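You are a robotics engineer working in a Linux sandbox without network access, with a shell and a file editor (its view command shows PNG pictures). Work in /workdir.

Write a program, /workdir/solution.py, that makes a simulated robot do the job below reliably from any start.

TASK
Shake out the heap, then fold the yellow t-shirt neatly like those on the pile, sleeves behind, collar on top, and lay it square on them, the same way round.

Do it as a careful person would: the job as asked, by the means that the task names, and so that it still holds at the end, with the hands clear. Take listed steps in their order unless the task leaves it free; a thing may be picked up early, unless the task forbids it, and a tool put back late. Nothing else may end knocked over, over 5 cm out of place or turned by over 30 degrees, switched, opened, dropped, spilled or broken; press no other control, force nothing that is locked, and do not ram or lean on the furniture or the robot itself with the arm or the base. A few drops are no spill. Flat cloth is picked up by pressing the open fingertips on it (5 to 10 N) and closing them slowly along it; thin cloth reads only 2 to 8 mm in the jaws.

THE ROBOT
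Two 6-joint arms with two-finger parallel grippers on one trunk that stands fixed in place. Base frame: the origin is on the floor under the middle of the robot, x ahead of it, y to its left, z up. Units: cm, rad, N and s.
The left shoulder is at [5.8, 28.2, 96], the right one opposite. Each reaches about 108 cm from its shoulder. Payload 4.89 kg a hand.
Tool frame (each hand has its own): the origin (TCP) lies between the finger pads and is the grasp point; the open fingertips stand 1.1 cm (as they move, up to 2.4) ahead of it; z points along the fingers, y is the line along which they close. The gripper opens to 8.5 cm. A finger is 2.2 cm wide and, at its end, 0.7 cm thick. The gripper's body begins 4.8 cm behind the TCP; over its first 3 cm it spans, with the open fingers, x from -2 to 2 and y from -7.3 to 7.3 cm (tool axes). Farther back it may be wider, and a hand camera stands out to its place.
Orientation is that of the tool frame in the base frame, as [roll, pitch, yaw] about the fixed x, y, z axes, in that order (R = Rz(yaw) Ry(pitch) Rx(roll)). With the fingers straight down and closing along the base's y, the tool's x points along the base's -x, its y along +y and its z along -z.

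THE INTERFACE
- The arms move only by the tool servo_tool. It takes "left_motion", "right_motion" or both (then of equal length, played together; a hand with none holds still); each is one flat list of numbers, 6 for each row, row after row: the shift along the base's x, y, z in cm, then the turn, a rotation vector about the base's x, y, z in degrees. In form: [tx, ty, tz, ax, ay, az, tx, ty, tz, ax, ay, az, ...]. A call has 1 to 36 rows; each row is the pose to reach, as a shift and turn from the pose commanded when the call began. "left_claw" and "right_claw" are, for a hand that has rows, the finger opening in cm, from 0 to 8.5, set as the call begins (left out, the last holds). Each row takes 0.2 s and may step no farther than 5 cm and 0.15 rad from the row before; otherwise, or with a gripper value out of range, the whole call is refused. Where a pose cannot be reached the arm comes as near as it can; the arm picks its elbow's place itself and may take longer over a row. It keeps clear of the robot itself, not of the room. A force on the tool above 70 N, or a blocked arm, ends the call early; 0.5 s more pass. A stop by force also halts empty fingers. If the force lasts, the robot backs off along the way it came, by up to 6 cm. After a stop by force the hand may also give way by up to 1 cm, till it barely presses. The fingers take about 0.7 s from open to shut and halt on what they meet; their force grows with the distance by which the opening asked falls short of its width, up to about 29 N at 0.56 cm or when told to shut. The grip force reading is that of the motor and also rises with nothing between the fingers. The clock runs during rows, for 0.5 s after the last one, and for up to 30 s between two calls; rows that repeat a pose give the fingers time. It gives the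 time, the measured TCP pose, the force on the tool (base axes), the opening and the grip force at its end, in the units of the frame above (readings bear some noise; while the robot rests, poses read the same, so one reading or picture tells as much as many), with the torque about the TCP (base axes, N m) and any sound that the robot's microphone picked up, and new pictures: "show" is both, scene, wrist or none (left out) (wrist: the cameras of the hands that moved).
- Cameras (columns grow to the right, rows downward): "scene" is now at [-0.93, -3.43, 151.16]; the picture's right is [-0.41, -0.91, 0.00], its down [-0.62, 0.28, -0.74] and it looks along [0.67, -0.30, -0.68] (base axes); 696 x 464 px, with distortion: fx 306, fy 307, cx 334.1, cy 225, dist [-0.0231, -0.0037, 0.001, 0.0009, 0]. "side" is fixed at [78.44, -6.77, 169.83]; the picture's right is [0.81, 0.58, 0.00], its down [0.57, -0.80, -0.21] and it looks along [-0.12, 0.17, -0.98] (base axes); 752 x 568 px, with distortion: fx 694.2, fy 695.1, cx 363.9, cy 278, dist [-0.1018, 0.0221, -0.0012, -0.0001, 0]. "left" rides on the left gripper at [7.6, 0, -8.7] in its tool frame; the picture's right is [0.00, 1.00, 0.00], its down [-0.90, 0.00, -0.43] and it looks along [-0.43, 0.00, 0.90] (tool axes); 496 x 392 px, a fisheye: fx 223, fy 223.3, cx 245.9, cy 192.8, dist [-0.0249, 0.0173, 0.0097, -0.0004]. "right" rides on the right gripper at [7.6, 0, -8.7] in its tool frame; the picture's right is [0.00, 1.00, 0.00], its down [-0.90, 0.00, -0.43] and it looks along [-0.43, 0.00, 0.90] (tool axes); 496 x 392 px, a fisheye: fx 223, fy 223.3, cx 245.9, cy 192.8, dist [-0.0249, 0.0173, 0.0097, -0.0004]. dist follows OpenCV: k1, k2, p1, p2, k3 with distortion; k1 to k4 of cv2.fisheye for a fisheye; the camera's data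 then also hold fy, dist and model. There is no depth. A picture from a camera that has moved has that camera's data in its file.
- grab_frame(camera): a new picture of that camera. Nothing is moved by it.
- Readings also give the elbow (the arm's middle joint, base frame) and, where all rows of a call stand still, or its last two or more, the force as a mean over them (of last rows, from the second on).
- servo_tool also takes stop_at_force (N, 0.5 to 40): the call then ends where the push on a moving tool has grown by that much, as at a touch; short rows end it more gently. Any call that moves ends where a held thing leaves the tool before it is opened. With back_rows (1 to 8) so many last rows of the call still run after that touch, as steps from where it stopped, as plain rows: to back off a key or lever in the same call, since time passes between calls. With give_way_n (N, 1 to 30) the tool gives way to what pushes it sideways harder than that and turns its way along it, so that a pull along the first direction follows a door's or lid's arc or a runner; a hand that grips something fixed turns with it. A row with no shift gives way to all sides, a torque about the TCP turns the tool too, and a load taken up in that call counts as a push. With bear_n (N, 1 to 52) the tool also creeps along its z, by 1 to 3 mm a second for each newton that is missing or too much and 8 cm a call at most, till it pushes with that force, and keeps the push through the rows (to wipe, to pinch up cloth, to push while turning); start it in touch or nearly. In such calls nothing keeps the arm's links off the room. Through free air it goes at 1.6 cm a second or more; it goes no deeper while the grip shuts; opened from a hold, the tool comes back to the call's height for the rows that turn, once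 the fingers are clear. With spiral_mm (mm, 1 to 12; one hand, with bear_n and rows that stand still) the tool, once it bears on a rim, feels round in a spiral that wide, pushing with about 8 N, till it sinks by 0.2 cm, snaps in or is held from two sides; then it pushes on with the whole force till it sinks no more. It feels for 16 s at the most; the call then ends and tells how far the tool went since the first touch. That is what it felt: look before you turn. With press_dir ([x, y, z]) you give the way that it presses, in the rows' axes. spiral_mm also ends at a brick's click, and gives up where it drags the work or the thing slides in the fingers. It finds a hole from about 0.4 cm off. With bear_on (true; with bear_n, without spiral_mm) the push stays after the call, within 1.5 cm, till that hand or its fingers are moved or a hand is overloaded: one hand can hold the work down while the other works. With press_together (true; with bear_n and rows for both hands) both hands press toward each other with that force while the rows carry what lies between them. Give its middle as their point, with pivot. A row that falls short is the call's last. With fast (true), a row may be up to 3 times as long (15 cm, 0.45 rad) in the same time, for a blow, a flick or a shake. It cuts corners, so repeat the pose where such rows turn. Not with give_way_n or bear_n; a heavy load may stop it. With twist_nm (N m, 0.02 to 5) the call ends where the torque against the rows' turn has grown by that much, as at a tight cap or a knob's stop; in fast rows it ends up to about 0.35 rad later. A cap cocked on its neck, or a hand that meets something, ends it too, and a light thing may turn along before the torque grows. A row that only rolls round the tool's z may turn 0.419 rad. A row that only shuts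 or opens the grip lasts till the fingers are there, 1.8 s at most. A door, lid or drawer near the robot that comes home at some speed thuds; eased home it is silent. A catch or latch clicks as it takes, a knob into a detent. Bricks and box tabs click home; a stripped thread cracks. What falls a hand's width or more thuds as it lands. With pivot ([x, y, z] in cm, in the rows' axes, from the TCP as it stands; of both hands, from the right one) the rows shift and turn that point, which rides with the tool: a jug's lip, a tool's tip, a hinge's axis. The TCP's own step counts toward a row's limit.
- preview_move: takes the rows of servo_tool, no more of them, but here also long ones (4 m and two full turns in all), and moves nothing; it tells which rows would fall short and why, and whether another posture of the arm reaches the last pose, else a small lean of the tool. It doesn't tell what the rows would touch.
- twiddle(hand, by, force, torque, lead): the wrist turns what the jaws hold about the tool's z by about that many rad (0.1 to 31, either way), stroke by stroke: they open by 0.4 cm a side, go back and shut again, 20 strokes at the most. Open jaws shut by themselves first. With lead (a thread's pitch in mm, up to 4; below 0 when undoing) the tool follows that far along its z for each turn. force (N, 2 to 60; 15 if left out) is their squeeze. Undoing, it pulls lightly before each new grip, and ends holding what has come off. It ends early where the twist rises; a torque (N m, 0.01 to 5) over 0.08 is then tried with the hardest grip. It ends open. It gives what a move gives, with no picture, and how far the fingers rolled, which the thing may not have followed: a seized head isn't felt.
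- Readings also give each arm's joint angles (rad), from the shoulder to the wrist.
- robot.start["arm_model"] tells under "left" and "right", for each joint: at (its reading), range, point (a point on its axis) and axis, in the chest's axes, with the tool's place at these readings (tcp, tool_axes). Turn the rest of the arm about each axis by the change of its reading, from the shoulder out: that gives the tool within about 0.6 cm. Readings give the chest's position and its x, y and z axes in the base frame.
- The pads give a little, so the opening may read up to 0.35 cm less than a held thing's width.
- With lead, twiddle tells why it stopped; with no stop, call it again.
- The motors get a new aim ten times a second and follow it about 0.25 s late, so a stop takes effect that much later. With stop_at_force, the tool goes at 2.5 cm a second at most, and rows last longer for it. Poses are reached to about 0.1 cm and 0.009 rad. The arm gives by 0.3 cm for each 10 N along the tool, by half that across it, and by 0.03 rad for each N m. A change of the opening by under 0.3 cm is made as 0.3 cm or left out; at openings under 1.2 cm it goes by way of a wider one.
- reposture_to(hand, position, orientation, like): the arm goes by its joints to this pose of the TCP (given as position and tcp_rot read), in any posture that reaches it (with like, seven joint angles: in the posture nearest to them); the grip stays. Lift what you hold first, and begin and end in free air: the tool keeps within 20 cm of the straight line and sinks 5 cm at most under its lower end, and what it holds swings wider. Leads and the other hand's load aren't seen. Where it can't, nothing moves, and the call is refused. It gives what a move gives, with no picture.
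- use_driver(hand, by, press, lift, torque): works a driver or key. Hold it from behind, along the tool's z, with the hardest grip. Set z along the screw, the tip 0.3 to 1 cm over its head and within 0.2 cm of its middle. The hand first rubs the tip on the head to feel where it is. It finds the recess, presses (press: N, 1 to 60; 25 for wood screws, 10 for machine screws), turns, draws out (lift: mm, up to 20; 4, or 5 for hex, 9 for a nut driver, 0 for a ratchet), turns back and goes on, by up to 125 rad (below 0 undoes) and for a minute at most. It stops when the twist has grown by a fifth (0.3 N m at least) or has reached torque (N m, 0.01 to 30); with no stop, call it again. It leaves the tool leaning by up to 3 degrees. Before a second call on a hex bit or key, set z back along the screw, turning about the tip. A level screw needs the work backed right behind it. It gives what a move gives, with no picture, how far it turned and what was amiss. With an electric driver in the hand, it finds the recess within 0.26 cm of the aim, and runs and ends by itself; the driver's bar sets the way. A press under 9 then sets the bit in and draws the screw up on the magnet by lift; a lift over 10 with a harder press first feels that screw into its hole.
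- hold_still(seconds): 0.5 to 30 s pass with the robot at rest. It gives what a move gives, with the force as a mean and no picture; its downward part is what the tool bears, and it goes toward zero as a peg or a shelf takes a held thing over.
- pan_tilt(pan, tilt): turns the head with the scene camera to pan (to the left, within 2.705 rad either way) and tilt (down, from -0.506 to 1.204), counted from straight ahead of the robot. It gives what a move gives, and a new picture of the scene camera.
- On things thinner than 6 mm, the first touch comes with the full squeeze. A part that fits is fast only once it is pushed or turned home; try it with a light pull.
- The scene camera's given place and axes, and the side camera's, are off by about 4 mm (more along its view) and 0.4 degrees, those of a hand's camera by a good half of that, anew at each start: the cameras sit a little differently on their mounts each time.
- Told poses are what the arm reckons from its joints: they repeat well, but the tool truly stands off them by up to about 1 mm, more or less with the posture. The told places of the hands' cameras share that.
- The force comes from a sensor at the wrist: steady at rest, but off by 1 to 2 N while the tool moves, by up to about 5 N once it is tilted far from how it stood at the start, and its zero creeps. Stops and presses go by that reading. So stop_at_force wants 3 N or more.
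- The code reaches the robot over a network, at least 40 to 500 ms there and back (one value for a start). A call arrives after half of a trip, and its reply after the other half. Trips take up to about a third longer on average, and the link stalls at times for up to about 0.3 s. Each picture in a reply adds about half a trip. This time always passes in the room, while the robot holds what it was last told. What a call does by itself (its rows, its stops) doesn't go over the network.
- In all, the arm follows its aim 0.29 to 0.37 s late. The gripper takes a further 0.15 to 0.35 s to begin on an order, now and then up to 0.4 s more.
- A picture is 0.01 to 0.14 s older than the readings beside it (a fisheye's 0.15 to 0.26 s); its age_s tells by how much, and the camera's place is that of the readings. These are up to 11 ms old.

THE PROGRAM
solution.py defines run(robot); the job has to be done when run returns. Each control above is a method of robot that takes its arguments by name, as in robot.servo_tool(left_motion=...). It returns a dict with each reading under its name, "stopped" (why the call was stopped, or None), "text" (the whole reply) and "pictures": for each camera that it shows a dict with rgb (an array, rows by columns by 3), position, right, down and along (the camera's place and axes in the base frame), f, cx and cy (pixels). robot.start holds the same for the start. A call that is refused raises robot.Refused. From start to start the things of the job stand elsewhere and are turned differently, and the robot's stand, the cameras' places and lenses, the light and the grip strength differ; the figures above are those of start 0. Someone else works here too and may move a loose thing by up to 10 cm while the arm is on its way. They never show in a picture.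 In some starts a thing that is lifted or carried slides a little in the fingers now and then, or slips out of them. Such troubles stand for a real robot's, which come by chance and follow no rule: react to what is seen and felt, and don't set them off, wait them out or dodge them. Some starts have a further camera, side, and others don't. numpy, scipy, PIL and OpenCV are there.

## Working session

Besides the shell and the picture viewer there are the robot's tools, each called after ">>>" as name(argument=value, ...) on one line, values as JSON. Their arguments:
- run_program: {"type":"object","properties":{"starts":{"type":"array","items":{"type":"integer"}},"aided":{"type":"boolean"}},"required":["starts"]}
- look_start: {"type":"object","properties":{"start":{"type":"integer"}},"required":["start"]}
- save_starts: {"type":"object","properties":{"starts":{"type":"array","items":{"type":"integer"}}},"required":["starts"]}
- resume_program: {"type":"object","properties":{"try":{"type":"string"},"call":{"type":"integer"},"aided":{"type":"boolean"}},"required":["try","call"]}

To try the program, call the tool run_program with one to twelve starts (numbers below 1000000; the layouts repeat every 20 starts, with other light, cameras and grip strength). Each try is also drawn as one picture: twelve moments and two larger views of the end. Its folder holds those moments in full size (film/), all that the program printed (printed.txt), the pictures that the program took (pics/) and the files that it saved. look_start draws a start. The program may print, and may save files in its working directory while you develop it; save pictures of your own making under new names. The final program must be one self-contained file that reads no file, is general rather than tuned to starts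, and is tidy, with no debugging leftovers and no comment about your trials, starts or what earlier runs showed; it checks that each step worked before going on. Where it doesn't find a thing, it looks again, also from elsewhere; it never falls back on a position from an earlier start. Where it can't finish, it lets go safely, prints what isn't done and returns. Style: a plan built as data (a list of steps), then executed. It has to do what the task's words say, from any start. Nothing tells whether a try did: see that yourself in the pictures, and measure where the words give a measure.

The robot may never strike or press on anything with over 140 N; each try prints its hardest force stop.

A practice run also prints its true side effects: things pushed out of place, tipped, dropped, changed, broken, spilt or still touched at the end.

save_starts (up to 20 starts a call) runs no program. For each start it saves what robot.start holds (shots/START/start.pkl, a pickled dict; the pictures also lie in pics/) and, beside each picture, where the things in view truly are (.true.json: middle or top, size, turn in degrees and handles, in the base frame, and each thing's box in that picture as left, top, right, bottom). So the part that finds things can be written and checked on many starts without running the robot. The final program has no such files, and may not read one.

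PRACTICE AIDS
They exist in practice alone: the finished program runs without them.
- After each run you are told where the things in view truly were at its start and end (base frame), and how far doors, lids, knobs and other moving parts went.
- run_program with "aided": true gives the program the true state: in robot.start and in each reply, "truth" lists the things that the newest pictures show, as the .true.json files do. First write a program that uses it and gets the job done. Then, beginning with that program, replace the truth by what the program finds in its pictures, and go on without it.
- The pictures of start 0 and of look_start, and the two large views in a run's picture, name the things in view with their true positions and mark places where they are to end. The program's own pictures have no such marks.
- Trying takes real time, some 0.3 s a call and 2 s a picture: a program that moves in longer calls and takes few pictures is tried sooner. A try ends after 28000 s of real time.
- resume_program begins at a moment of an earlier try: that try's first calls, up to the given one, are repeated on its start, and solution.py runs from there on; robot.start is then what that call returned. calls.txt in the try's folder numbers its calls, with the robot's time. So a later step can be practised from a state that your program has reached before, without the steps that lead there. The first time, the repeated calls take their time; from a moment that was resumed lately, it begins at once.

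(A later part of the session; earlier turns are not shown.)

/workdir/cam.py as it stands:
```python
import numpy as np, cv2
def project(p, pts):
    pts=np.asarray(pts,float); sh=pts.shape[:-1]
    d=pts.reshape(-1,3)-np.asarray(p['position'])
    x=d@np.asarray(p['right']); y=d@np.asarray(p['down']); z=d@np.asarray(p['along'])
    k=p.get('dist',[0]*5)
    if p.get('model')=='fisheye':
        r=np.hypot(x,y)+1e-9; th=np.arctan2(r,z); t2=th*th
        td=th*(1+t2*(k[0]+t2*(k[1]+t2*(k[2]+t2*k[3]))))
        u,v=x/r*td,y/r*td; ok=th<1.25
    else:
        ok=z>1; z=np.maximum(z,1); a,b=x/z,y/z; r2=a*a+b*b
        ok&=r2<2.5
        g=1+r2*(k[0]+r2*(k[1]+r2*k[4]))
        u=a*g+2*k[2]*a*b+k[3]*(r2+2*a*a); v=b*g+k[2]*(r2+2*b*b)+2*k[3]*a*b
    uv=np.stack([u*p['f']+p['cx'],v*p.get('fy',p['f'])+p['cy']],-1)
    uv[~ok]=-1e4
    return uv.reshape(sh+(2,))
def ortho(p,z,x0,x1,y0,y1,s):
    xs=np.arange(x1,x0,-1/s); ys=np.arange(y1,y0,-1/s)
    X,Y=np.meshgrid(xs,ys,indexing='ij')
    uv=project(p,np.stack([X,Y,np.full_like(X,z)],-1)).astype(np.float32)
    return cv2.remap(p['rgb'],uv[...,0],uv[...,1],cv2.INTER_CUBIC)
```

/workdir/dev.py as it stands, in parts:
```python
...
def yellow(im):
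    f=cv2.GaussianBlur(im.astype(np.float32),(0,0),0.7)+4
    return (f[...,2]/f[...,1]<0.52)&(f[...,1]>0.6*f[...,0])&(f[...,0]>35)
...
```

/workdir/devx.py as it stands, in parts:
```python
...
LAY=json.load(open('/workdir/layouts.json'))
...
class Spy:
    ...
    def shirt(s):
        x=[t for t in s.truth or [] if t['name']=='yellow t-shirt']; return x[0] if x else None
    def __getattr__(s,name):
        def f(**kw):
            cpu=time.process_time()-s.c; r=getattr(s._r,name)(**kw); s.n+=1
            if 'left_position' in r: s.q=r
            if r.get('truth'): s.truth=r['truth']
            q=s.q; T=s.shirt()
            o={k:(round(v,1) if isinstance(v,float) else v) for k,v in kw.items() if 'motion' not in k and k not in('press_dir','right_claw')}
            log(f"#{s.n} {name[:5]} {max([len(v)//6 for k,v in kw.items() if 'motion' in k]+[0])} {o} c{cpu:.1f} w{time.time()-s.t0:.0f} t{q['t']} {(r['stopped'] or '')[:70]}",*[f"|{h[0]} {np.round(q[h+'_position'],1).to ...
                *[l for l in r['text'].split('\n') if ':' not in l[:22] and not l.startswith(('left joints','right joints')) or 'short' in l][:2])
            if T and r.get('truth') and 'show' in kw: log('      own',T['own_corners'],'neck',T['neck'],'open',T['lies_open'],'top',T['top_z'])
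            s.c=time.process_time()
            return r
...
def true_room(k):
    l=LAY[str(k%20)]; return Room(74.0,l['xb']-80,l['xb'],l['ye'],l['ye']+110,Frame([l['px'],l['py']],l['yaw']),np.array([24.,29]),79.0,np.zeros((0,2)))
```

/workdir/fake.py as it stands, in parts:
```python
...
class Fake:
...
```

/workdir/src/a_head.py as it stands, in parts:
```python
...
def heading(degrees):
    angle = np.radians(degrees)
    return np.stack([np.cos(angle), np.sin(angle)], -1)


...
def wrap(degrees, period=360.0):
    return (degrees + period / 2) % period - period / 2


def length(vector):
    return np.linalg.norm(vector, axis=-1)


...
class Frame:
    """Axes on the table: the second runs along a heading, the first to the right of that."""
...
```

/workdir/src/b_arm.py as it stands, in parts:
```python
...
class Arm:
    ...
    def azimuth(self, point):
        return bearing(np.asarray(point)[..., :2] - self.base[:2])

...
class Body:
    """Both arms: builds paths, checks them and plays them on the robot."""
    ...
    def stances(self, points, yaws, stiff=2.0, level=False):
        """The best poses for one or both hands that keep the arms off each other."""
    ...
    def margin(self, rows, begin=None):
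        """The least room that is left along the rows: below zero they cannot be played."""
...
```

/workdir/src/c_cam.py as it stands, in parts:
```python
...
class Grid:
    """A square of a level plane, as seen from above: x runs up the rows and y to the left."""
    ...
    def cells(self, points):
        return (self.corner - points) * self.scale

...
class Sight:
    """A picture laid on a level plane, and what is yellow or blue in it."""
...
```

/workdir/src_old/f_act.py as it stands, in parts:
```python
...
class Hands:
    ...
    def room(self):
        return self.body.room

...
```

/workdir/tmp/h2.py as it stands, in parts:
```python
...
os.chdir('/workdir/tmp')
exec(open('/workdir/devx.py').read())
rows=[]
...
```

View /workdir/tmp/a.png

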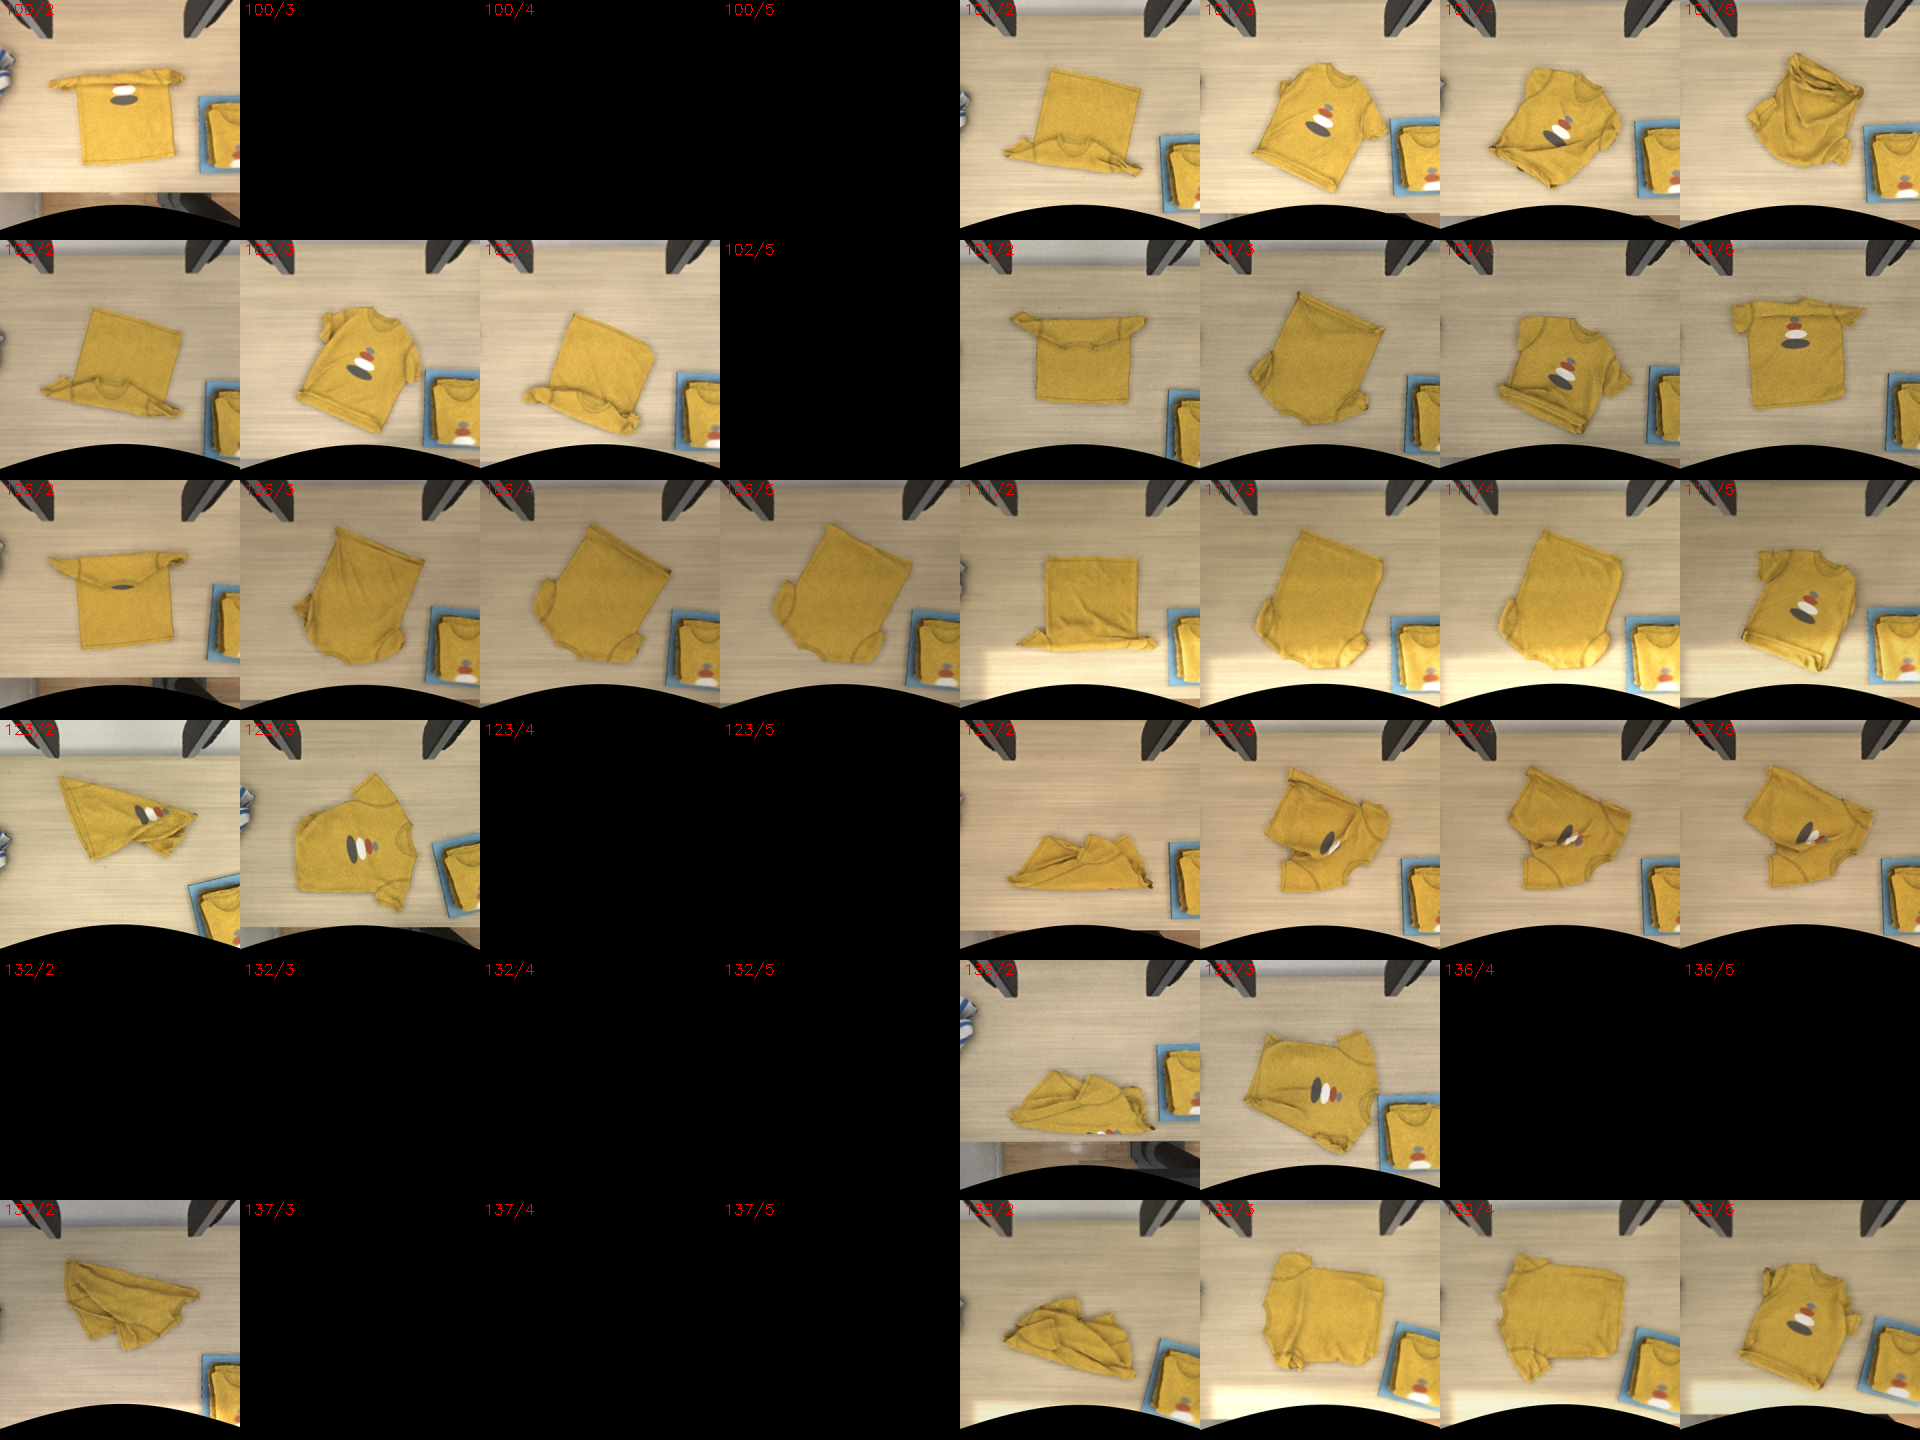

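```bash
cd /workdir; sed -i 's/^LEAST_SPAN, LEAST_RADIUS = .*/LEAST_SPAN, LEAST_RADIUS = 14.0, 25.5/' src/b_arm.py
cat > tmp/u1.py <<'E'
import os,glob
os.chdir('/workdir/tmp'); exec(open('/workdir/devx.py').read())
A=[];B=[]
for d in sorted(glob.glob('/workdir/runs/008_start*')):
    p,tr,c=pickle.load(open(d+'/heap.pkl','rb')); T=[t for t in tr if t['name']=='yellow t-shirt'][0]
    g=Grid(c,20,8); s=Sight(g,p,74.3); im=s.image.clip(0,255).astype(np.uint8)[:,:,::-1].copy(); im[~s.seen]//=3
    cv2.drawContours(im,cv2.findContours(s.yellow.astype(np.uint8),cv2.RETR_LIST,1)[0],-1,(0,0,255),1)
    for q in T['own_corners']: cv2.circle(im,tuple(int(v) for v in g.cells(np.array(q[:2]))[::-1]),3,(255,0,0),-1)
    cv2.circle(im,tuple(int(v) for v in g.cells(p['position'][:2])[::-1]),4,(0,255,0),1)
    cv2.putText(im,d[-7:],(3,14),0,.5,(0,0,255),1); A.append(im)
    p,tr,c=pickle.load(open(d+'/pile.pkl','rb')); l=LAY[d.split('start')[1]]
    g=Grid([l['px'],l['py']],20,8); s=Sight(g,p,78.5); im=s.image.clip(0,255).astype(np.uint8)[:,:,::-1].copy(); im[~s.seen]//=3
    cv2.drawContours(im,cv2.findContours(s.yellow.astype(np.uint8),cv2.RETR_LIST,1)[0],-1,(0,0,255),1)
    cv2.circle(im,tuple(int(v) for v in g.cells(p['position'][:2])[::-1]),4,(0,255,0),1); B.append(im)
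    if d.endswith('t0'): print(json.dumps(tr)[:2500])
A+=B
cv2.imwrite('a.png',np.vstack([np.hstack(A[i:i+6]) for i in range(0,24,6)]))
E
python3 tmp/u1.py
```

```text
[{"name": "yellow t-shirt", "centre": [81.3, -6.7, 77.5], "corners": [[70.2, -9.1, 75.1], [76.8, -18.3, 74.1], [90.6, -7.0, 74.7], [87.0, 4.8, 74.3]], "top_z": 87.1, "own_corners": [[81.1, 1.3, 74.2], [83.7, -6.2, 74.2], [71.6, -9.3, 74.1], [87.9, 0.0, 74.3]], "lies_open": 0.18, "neck": [77.1, -16.4, 74.2]}, {"name": "folded yellow t-shirt", "centre": [48.5, 13.2, 77.9], "size": [21.5, 24.4, 2.1], "yaw": -88.0, "tilt": 0, "foot_top_z": [76.9, 78.9]}, {"name": "folded yellow t-shirt", "centre": [49.4, 13.7, 75.8], "size": [21.5, 24.4, 2.1], "yaw": -90.0, "tilt": 0, "foot_top_z": [74.6, 77.0]}, {"name": "shirt board", "centre": [49.0, 13.5, 74.4], "size": [24.0, 29.0, 0.8], "yaw": -89.0, "tilt": 0, "foot_top_z": [74.0, 74.8]}]
```

View /workdir/tmp/a.png

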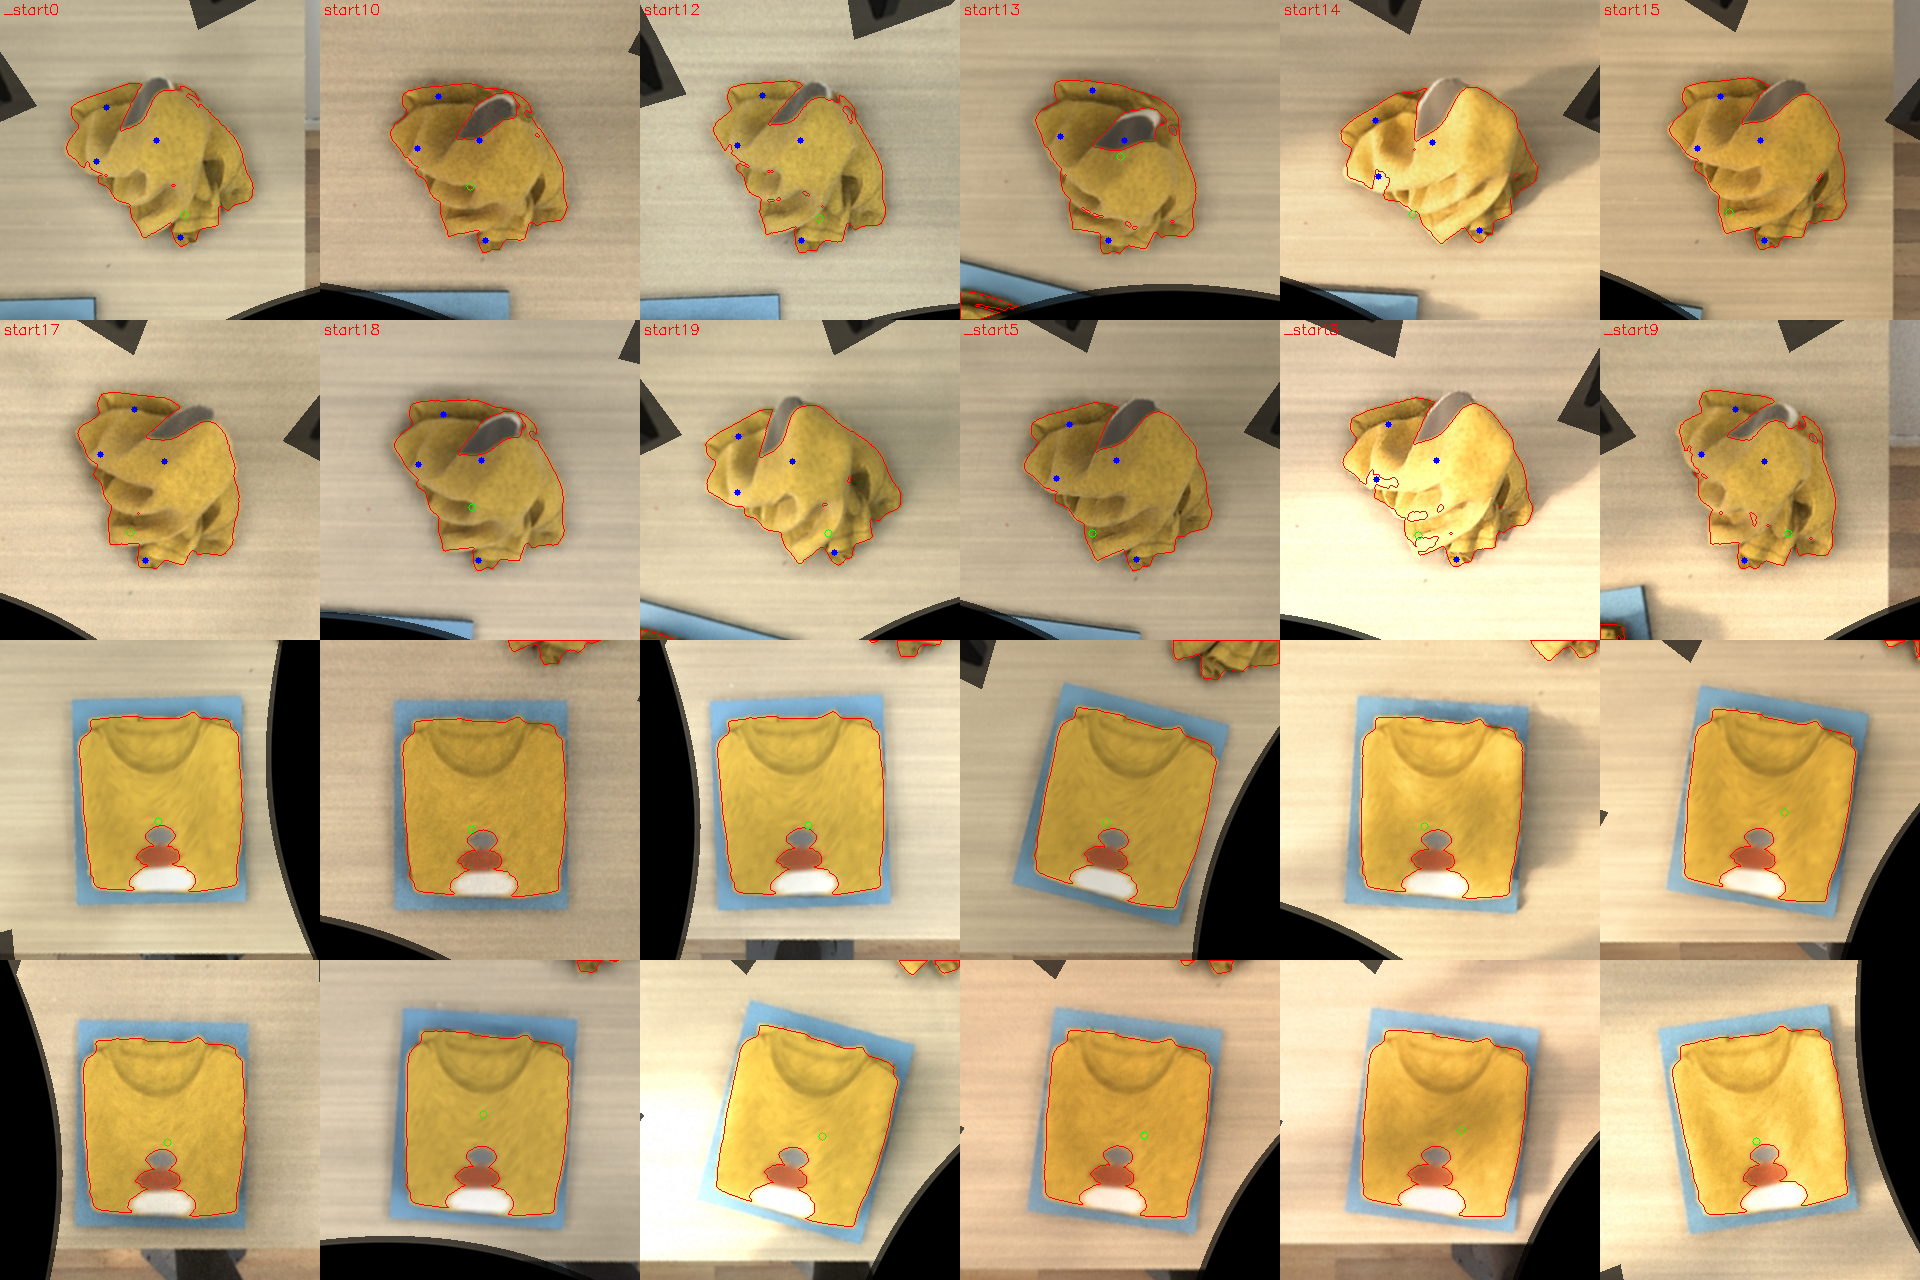

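```bash
cd /workdir; cat dev.py; for k in 100 101 102 104 106 111; do grep -E '^(drape|spread|span|#7 |#10 |#11 |#19 )' runs/005_start$k/log.txt | head -8 | cut -c1-170; done; grep -n "rot" runs/005_start111/calls.txt | head -3; head -c 1500 runs/005_start111/calls.txt
```

```text
import numpy as np, time, os, json
from scipy.spatial.transform import Rotation as Rot, Slerp
DOWN=Rot.from_matrix(np.diag([-1.,1,-1]))
BASE={'left':np.array([6.,42]),'right':np.array([6.,-42])}
def ori(yaw=0,tilt=0,roll=0):
    return Rot.from_euler('z',yaw,degrees=True)*Rot.from_euler('y',-tilt,degrees=True)*Rot.from_euler('z',roll,degrees=True)*DOWN
def azim(h,p): return np.degrees(np.arctan2(p[1]-BASE[h][1],p[0]-BASE[h][0]))
def log(*a):
    with open('log.txt','a') as f: print(*a,file=f)
class Bot:
    def __init__(s,robot):
        s.robot=robot; s.r=robot.start; s.t0=time.time(); s.n=0; s.truth=robot.start.get('truth'); s.cmd={}
        s.sync()
    def sync(s):
        for h in BASE: s.cmd[h]=s.pose(h)
    def pose(s,h): return np.array(s.r[h+'_position']),Rot.from_euler('xyz',s.r[h+'_tcp_rot'])
    def call(s,name,**kw):
        t=time.time(); r=getattr(s.robot,name)(**kw); s.n+=1
        if 'left_position' in r: s.r=r
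        if r.get('truth'): s.truth=r['truth']
        q=s.r
        log(f"#{s.n} {name} wall {time.time()-t:.0f}/{time.time()-s.t0:.0f} t {q['t']} {r['stopped']}",*[f"| {h[0]} {q[h+'_position']} F{q[h+'_ft_force']} w{q[h+'_width']}" for h in BASE])
        if r.get('truth'):
            T=s.shirt()
            if T: log('    own',T['own_corners'],'neck',T['neck'],'open',T['lies_open'],'c',T['centre'],'top',T['top_z'])
        return r
    def shirt(s):
        x=[t for t in s.truth or [] if t['name']=='yellow t-shirt']
        return x[0] if x else None
    def rows(s,paths,**kw):
        n=len(next(iter(paths.values())))
        for i in range(0,n,36):
            a={}
            for h,P in paths.items():
                p0,R0=s.cmd[h]
                a[h+'_motion']=[float(v) for p,R in P[i:i+36] for v in (*(p-p0),*np.degrees((R*R0.inv()).as_rotvec()))]
            k=dict(kw)
            if i+36<n: k.pop('show',None)
            r=s.call('servo_tool',**a,**k)
            for h,P in paths.items():
                s.cmd[h]=P[i:i+36][-1]
                if r['stopped'] or 'bear_n' in kw or np.linalg.norm(s.cmd[h][0]-s.pose(h)[0])>1.0:
                    if not r['stopped'] and 'bear_n' not in kw: log('   short:',h,s.cmd[h][0],[l for l in r['text'].split('\n') if ':' not in l[:24] or 'short' in l])
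                    s.cmd[h]=s.pose(h)
        return r
    def go(s,step=4.8,hold=0,**kw):
        W={h:kw.pop(h) for h in BASE if h in kw}
        W={h:(w if isinstance(w,list) else [w]) for h,w in W.items()}
        cur={h:s.cmd[h] for h in W}; P={h:[] for h in W}
        ang=0.43 if kw.get('fast') else 0.145
        for i in range(len(next(iter(W.values())))):
            tg={h:(np.array(W[h][i][0],float) if W[h][i][0] is not None else cur[h][0],W[h][i][1] if W[h][i][1] is not None else cur[h][1]) for h in W}
            n=int(max(max(1,np.ceil(np.linalg.norm(tg[h][0]-cur[h][0])/step),np.ceil((tg[h][1]*cur[h][1].inv()).magnitude()/ang)) for h in W))
            for h in W:
                rv=(tg[h][1]*cur[h][1].inv()).as_rotvec()
                for k in range(1,n+1): P[h].append((cur[h][0]+(tg[h][0]-cur[h][0])*k/n,Rot.from_rotvec(rv*k/n)*cur[h][1]))
            cur=tg
        for h in W: P[h]+=[P[h][-1]]*hold
        return s.rows(P,**kw)
    def claw(s,w,hands,**kw):
        return s.go(**{h:(None,None) for h in hands},**{h+'_claw':w for h in hands},**kw)
    def shake(s,hands,d,n=3,**kw):
        d=np.array(d,float)
        return s.rows({h:[(s.cmd[h][0]+d*k,s.cmd[h][1]) for k in [1,0]*n+[0]] for h in hands},fast=True,**kw)
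def start_no(): return int(os.getcwd().split('start')[-1].split('_')[0])

import cv2, pickle
from cam import project
ZT=74.0
def topview(p,c,half=45,s=4,z=74.5):
    g=np.arange(-half*s,half*s)/s
    X,Y=np.meshgrid(c[0]-g,c[1]-g,indexing='ij')
    uv=project(p,np.stack([X,Y,np.full_like(X,z)],-1)).astype(np.float32)
    return cv2.remap(p['rgb'],uv[...,0],uv[...,1],cv2.INTER_CUBIC),X,Y
def yellow(im):
    f=cv2.GaussianBlur(im.astype(np.float32),(0,0),0.7)+4
    return (f[...,2]/f[...,1]<0.52)&(f[...,1]>0.6*f[...,0])&(f[...,0]>35)
def shirt_mask(im,X,Y,pile):
    from scipy import ndimage as ndi
    m=yellow(im)&~((abs(X-pile[0])<17)&(abs(Y-pile[1])<16))
    m=ndi.binary_fill_holes(ndi.binary_closing(m,iterations=2))
    lab,n=ndi.label(m)
    return lab==1+np.argmax(ndi.sum(m,lab,range(1,n+1)))
def tilt_for(h,p):
    r=np.linalg.norm(np.array(p[:2])-BASE[h])
    for t in range(0,91,5):
        a=np.radians(t); z=p[2]+24.2*np.cos(a)-10*np.sin(a)-96
        if abs(z)<79 and np.sqrt(79**2-z*z)+10*np.cos(a)+24.2*np.sin(a)>r: return t
    return 70
def pinch(b,G,w=4.0):
    """G: hand -> (xy,R)"""
    b.go(**{h:[([p[0],p[1],88],R)] for h,(p,R) in G.items()},**{h+'_claw':w for h in G})
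    b.go(**{h:[([p[0],p[1],76.8],R)] for h,(p,R) in G.items()},step=3.5)
    b.go(**{h:(None,None) for h in G},bear_n=6,hold=1)
    b.go(**{h:(None,None) for h in G},bear_n=6,**{h+'_claw':0 for h in G})
def look(b,h,c,tag,z=120):
    p=[c[0]+1,c[1],z]
    r=b.go(**{h:[([*b.cmd[h][0][:2],max(b.cmd[h][0][2],90)],None),(p,ori(0,tilt_for(h,p)))]},**{h+'_claw':8.5},show='wrist',hold=1)
    im,X,Y=topview(r['pictures'][h],c)
    cv2.imwrite(f'top_{tag}.png',im[:,:,::-1])
    pickle.dump((r['pictures'][h],b.truth,c),open(f'top_{tag}.pkl','wb'))
    return im,X,Y
drape (np.float64(11.1201938253052), array([79.,  1.]), np.float64(-10.0), 1)
#7 servo 18 {} w342 t20.0  |l [83.2, 25.5, 132.7] F[-1.7, -0.2, -1.9] w0.64
#10 servo 22 {} w590 t32.3  |l [79.0, 0.9, 78.1] F[-0.2, 1.2, 2.0] w0.64
#11 servo 1 {'left_claw': 4.5} w618 t33.8  |l [79.0, 0.9, 78.0] F[-0.5, 0.2, 0.4] w4.52
spread 40.32322116258503 5.293995520347566 (np.float64(5.293995520347566), array([69., 55.]), np.float64(90.0), 1)
#19 servo 25 {'stop_at_force': 3.5} w869 t54.0 stopped in row 17 (left hand): the force on the tool changed by as much as was asked; the commanded pose now lies on the ro
span 49.77014043280942
spread2 4.4133766757651625 (np.float64(4.4133766757651625), array([69., 55.]), np.float64(90.0), 1)
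drape (np.float64(11.1201938253052), array([79.8,  3.3]), np.float64(-10.0), 1)
#7 servo 19 {} w315 t21.1  |l [84.0, 28.0, 132.6] F[-0.2, -0.6, -1.4] w0.65
#10 servo 22 {} w540 t33.1  |l [79.8, 3.2, 78.1] F[-0.3, 0.6, 1.9] w0.65
#11 servo 1 {'left_claw': 4.5} w565 t34.6  |l [79.8, 3.2, 78.0] F[-0.4, -0.2, 0.7] w4.52
spread 40.36001606476961 6.133117348353636 (np.float64(6.133117348353636), array([51.8, 55.3]), np.float64(82.5), -1)
#19 servo 24 {'stop_at_force': 3.5} w959 t60.4 stopped in row 17 (right hand): the force on the tool changed by as much as was asked; the commanded pose now lies on the r
span 50.01883636108254
spread2 5.350460835768402 (np.float64(5.350460835768402), array([53.8, 55.3]), np.float64(82.5), -1)
drape (np.float64(11.1201938253052), array([74.4,  8. ]), np.float64(-10.0), 1)
#7 servo 18 {} w334 t21.1  |l [78.6, 32.8, 132.7] F[-0.4, 0.1, -0.4] w0.65
#10 servo 22 {} w598 t33.5  |l [74.4, 8.0, 78.0] F[-0.2, 0.7, 1.3] w0.65
#11 servo 1 {'left_claw': 4.5} w628 t35.2  |l [74.4, 8.0, 78.0] F[-0.3, 0.1, 0.4] w4.54
spread 40.17554746419607 8.133117348353636 (np.float64(8.133117348353636), array([44.4, 58. ]), np.float64(82.5), -1)
#19 servo 25 {'stop_at_force': 3.5} w957 t62.3 stopped in row 19 (right hand): the force on the tool changed by as much as was asked; the commanded pose now lies on the r
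span 51.08155189798034
spread2 6.628316811848123 (np.float64(6.628316811848123), array([48.4, 58. ]), np.float64(82.5), -1)
drape (np.float64(11.1201938253052), array([73.7, 12.1]), np.float64(-10.0), 1)
#7 servo 21 {} w254 t18.5  |l [78.0, 36.8, 132.7] F[0.3, -0.1, 0.3] w0.48
#10 servo 22 {} w495 t30.7  |l [73.7, 12.1, 78.0] F[0.8, 0.5, 1.1] w0.48
#11 servo 1 {'left_claw': 4.5} w526 t32.5  |l [73.7, 12.1, 78.0] F[0.6, -0.3, -0.2] w4.49
spread 36.700130339778674 8.774133352341796 (np.float64(8.774133352341796), array([79.7, 44.1]), np.float64(90.0), 1)
#19 servo 29 {'stop_at_force': 3.5} w822 t58.3 stopped in row 22 (left hand): the force on the tool changed by as much as was asked; the commanded pose now lies on the ro
span 50.0701173161357
spread2 7.805523582563363 (np.float64(7.805523582563363), array([81.7, 44.1]), np.float64(90.0), 1)
drape (np.float64(11.1201938253052), array([84. , -4.7]), np.float64(-10.0), 1)
#7 servo 18 {} w203 t15.3  |l [88.3, 20.0, 132.6] F[-0.2, 0.4, -0.2] w0.56
#10 servo 22 {} w463 t27.0  |l [84.0, -4.7, 78.1] F[0.7, 1.1, 1.1] w0.56
#11 servo 1 {'left_claw': 4.5} w489 t28.5  |l [84.0, -4.7, 78.1] F[0.3, 0.1, 0.6] w4.45
spread 38.49913968677101 9.044725930541816 (np.float64(9.044725930541816), array([44. , 51.3]), np.float64(90.0), -1)
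#19 servo 26 {'stop_at_force': 3.5} w807 t53.5 stopped in row 19 (left hand): the force on the tool changed by as much as was asked; the commanded pose now lies on the ro
span 50.28003476244487
spread2 8.259411609326161 (np.float64(8.259411609326161), array([76. , 51.3]), np.float64(90.0), 1)
drape (np.float64(11.1201938253052), array([77.8,  4.9]), np.float64(-10.0), 1)
#7 servo 19 {} w253 t17.7  |l [82.1, 29.5, 132.6] F[0.3, 0.1, -0.2] w0.6
#10 servo 22 {} w519 t30.0  |l [77.8, 4.9, 78.2] F[0.2, 0.9, 2.1] w0.6
#11 servo 1 {'left_claw': 4.5} w548 t31.5  |l [77.8, 4.9, 78.1] F[0.0, -0.2, 0.5] w4.47
spread 39.62702848576957 8.790714671205667 (np.float64(8.790714671205667), array([77.8, 46.9]), np.float64(90.0), 1)
#19 servo 25 {'stop_at_force': 3.5} w888 t58.0 stopped in row 20 (left hand): the force on the tool changed by as much as was asked; the commanded pose now lies on the ro
span 51.87018362344279
spread2 6.858907971098295 (np.float64(6.858907971098295), array([49.8, 46.9]), np.float64(90.0), -1)
1 1.4 s pan_tilt
2 4.5 s servo_tool
3 6.8 s servo_tool
4 8.4 s servo_tool
5 9.5 s servo_tool
6 12.2 s servo_tool
7 17.7 s servo_tool
8 21.2 s servo_tool
9 24.9 s servo_tool
10 30.0 s servo_tool
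11 31.5 s servo_tool
12 32.7 s servo_tool
13 35.8 s servo_tool
14 40.5 s servo_tool
15 41.8 s servo_tool
16 42.9 s servo_tool
17 48.6 s servo_tool
18 53.5 s servo_tool
19 58.0 s servo_tool
20 60.1 s servo_tool
21 63.6 s servo_tool
22 65.9 s servo_tool
23 69.7 s servo_tool
24 72.0 s servo_tool
25 74.1 s servo_tool
26 79.0 s servo_tool
27 83.9 s servo_tool
28 85.2 s servo_tool
29 86.4 s servo_tool
30 92.1 s servo_tool
31 95.8 s servo_tool
32 97.6 s servo_tool
33 98.6 s servo_tool
34 101.5 s servo_tool
35 104.1 s servo_tool
36 108.8 s servo_tool
37 110.4 s servo_tool
38 111.5 s servo_tool
39 116.2 s servo_tool
40 120.7 s servo_tool
41 122.1 s servo_tool
42 123.2 s servo_tool
43 128.9 s servo_tool
44 132.8 s servo_tool
45 134.5 s servo_tool
46 135.5 s servo_tool
47 138.4 s servo_tool
48 140.9 s servo_tool
49 145.7 s servo_tool
50 147.9 s servo_tool
51 149.0 s servo_tool
52 153.8 s servo_tool
53 158.5 s servo_tool
54 159.8 s servo_tool
55 160.9 s servo_tool
56 166.6 s servo_tool
57 170.4 s servo_tool
58 172.0 s servo_tool
59 173.1 s servo_tool
60 176.4 s servo_tool
61 178.9 s servo_tool
62 183.7 s servo_tool
63 185.2 s servo_tool
64 186.4 s servo_tool
65 191.5 s servo_tool
```

```bash
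cd /workdir; cat > tmp/u2.py <<'E'
import os,glob
os.chdir('/workdir/tmp'); exec(open('/workdir/devx.py').read())
sys.path.insert(0,'/workdir'); from fake import Fake
b=Body(Fake(0)); b.room=true_room(0); b.room.back=200; b.room.board=Frame([0,200],0)
for c in ([75,0],[75,15],[75,28],[72,45],[60,40]):
  c=np.array(c,float); nat=90+np.mean([b.arms[h].azimuth(c) for h in HANDS])
  for span,tw in ((18,0),(18,90),(40,0)):
    out=[]
    for th in range(-45,240,15):
        P={'left':c+span/2*heading(th),'right':c-span/2*heading(th)}; best=(-99,0)
        for f in itertools.product((0,180),repeat=2):
            Y={h:b.arms[h].azimuth(P[h])+wrap(th+tw+ff-b.arms[h].azimuth(P[h])) for h,ff in zip(HANDS,f)}
            S=b.stances({h:[*P[h],76.9] for h in HANDS},Y,1.5,True)
            m=b.margin({h:S[h][None] for h in HANDS}); dev=max(abs(S[h][3]-Y[h])+length(S[h][4:]) for h in HANDS)
            sc=min(m,0)*20-dev
            if sc>best[0]: best=(sc,m,dev)
        out.append('  x' if best[0]==-99 or best[1]<-0.3 else '%3d'%best[2])
    print(c,int(nat),span,tw,' '.join(out))
print(' '*22,' '.join('%3d'%t for t in range(-45,240,15)))
E
time python3 tmp/u2.py
```

```text
[75.  0.] 90 18 0   x  32  15  15   5   0   0   0   0   0   0   0   0   0   5  10  15  30   x
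[75.  0.] 90 18 90  35  24  24  15  10   0   0   0   0   0   0   0   0   0  10  15  15  25  24
[75.  0.] 90 40 0  82  45  30  25  20   5   0   0   0   0   0   0   0   5  20  25  29  45  82
[75. 15.] 99 18 0  35  35  15  15   9   5   0   0   0   0   0   0   0  15  22  30  57   x   x
[75. 15.] 99 18 90  40  32  25  25  15   5   0   0   0   0   0   0   0  10  15  25  47  67  82
[75. 15.] 99 40 0  37  35  24  10   5   0   0   0   0   0   0   0  25  47  60   x   x   x   x
[75. 28.] 106 18 0  80  57  25  10  15  10   5   0   0   5  20  47  75  80  85  90   x   x   x
[75. 28.] 106 18 90  40  32  25  25  20  10   5   0   0   5  10  15  20  25  52  75   x   x   x
[75. 28.] 106 40 0  75  62  25  10   5   0   0   0   0   0   0  47  77   x   x   x   x   x   x
[72. 45.] 117 18 0   x   x   x  90  55  35  29  25  30  47  82   x   x   x   x   x   x   x   x
[72. 45.] 117 18 90   x   x   x  60  60  67  77  80  70  62  60   x   x   x   x   x   x   x   x
[72. 45.] 117 40 0   x   x   x  50  15   5   0   0   5  15  42  90   x   x   x   x   x   x   x
[60. 40.] 117 18 0  72  75  45  15  15  14  10   5   0   0  10  25  55  75  80  85  82   x   x
[60. 40.] 117 18 90  30  40  32  25  25  20  10   5   0   0   5  10  15  25  35  52  82   x   x
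[60. 40.] 117 40 0  90  70  40   0   0   0   0   0   0   0   0   5  60  82   x   x   x   x   x
                       -45 -30 -15   0  15  30  45  60  75  90 105 120 135 150 165 180 195 210 225
real	0m17.865s
user	0m16.252s
sys	0m1.607s
```

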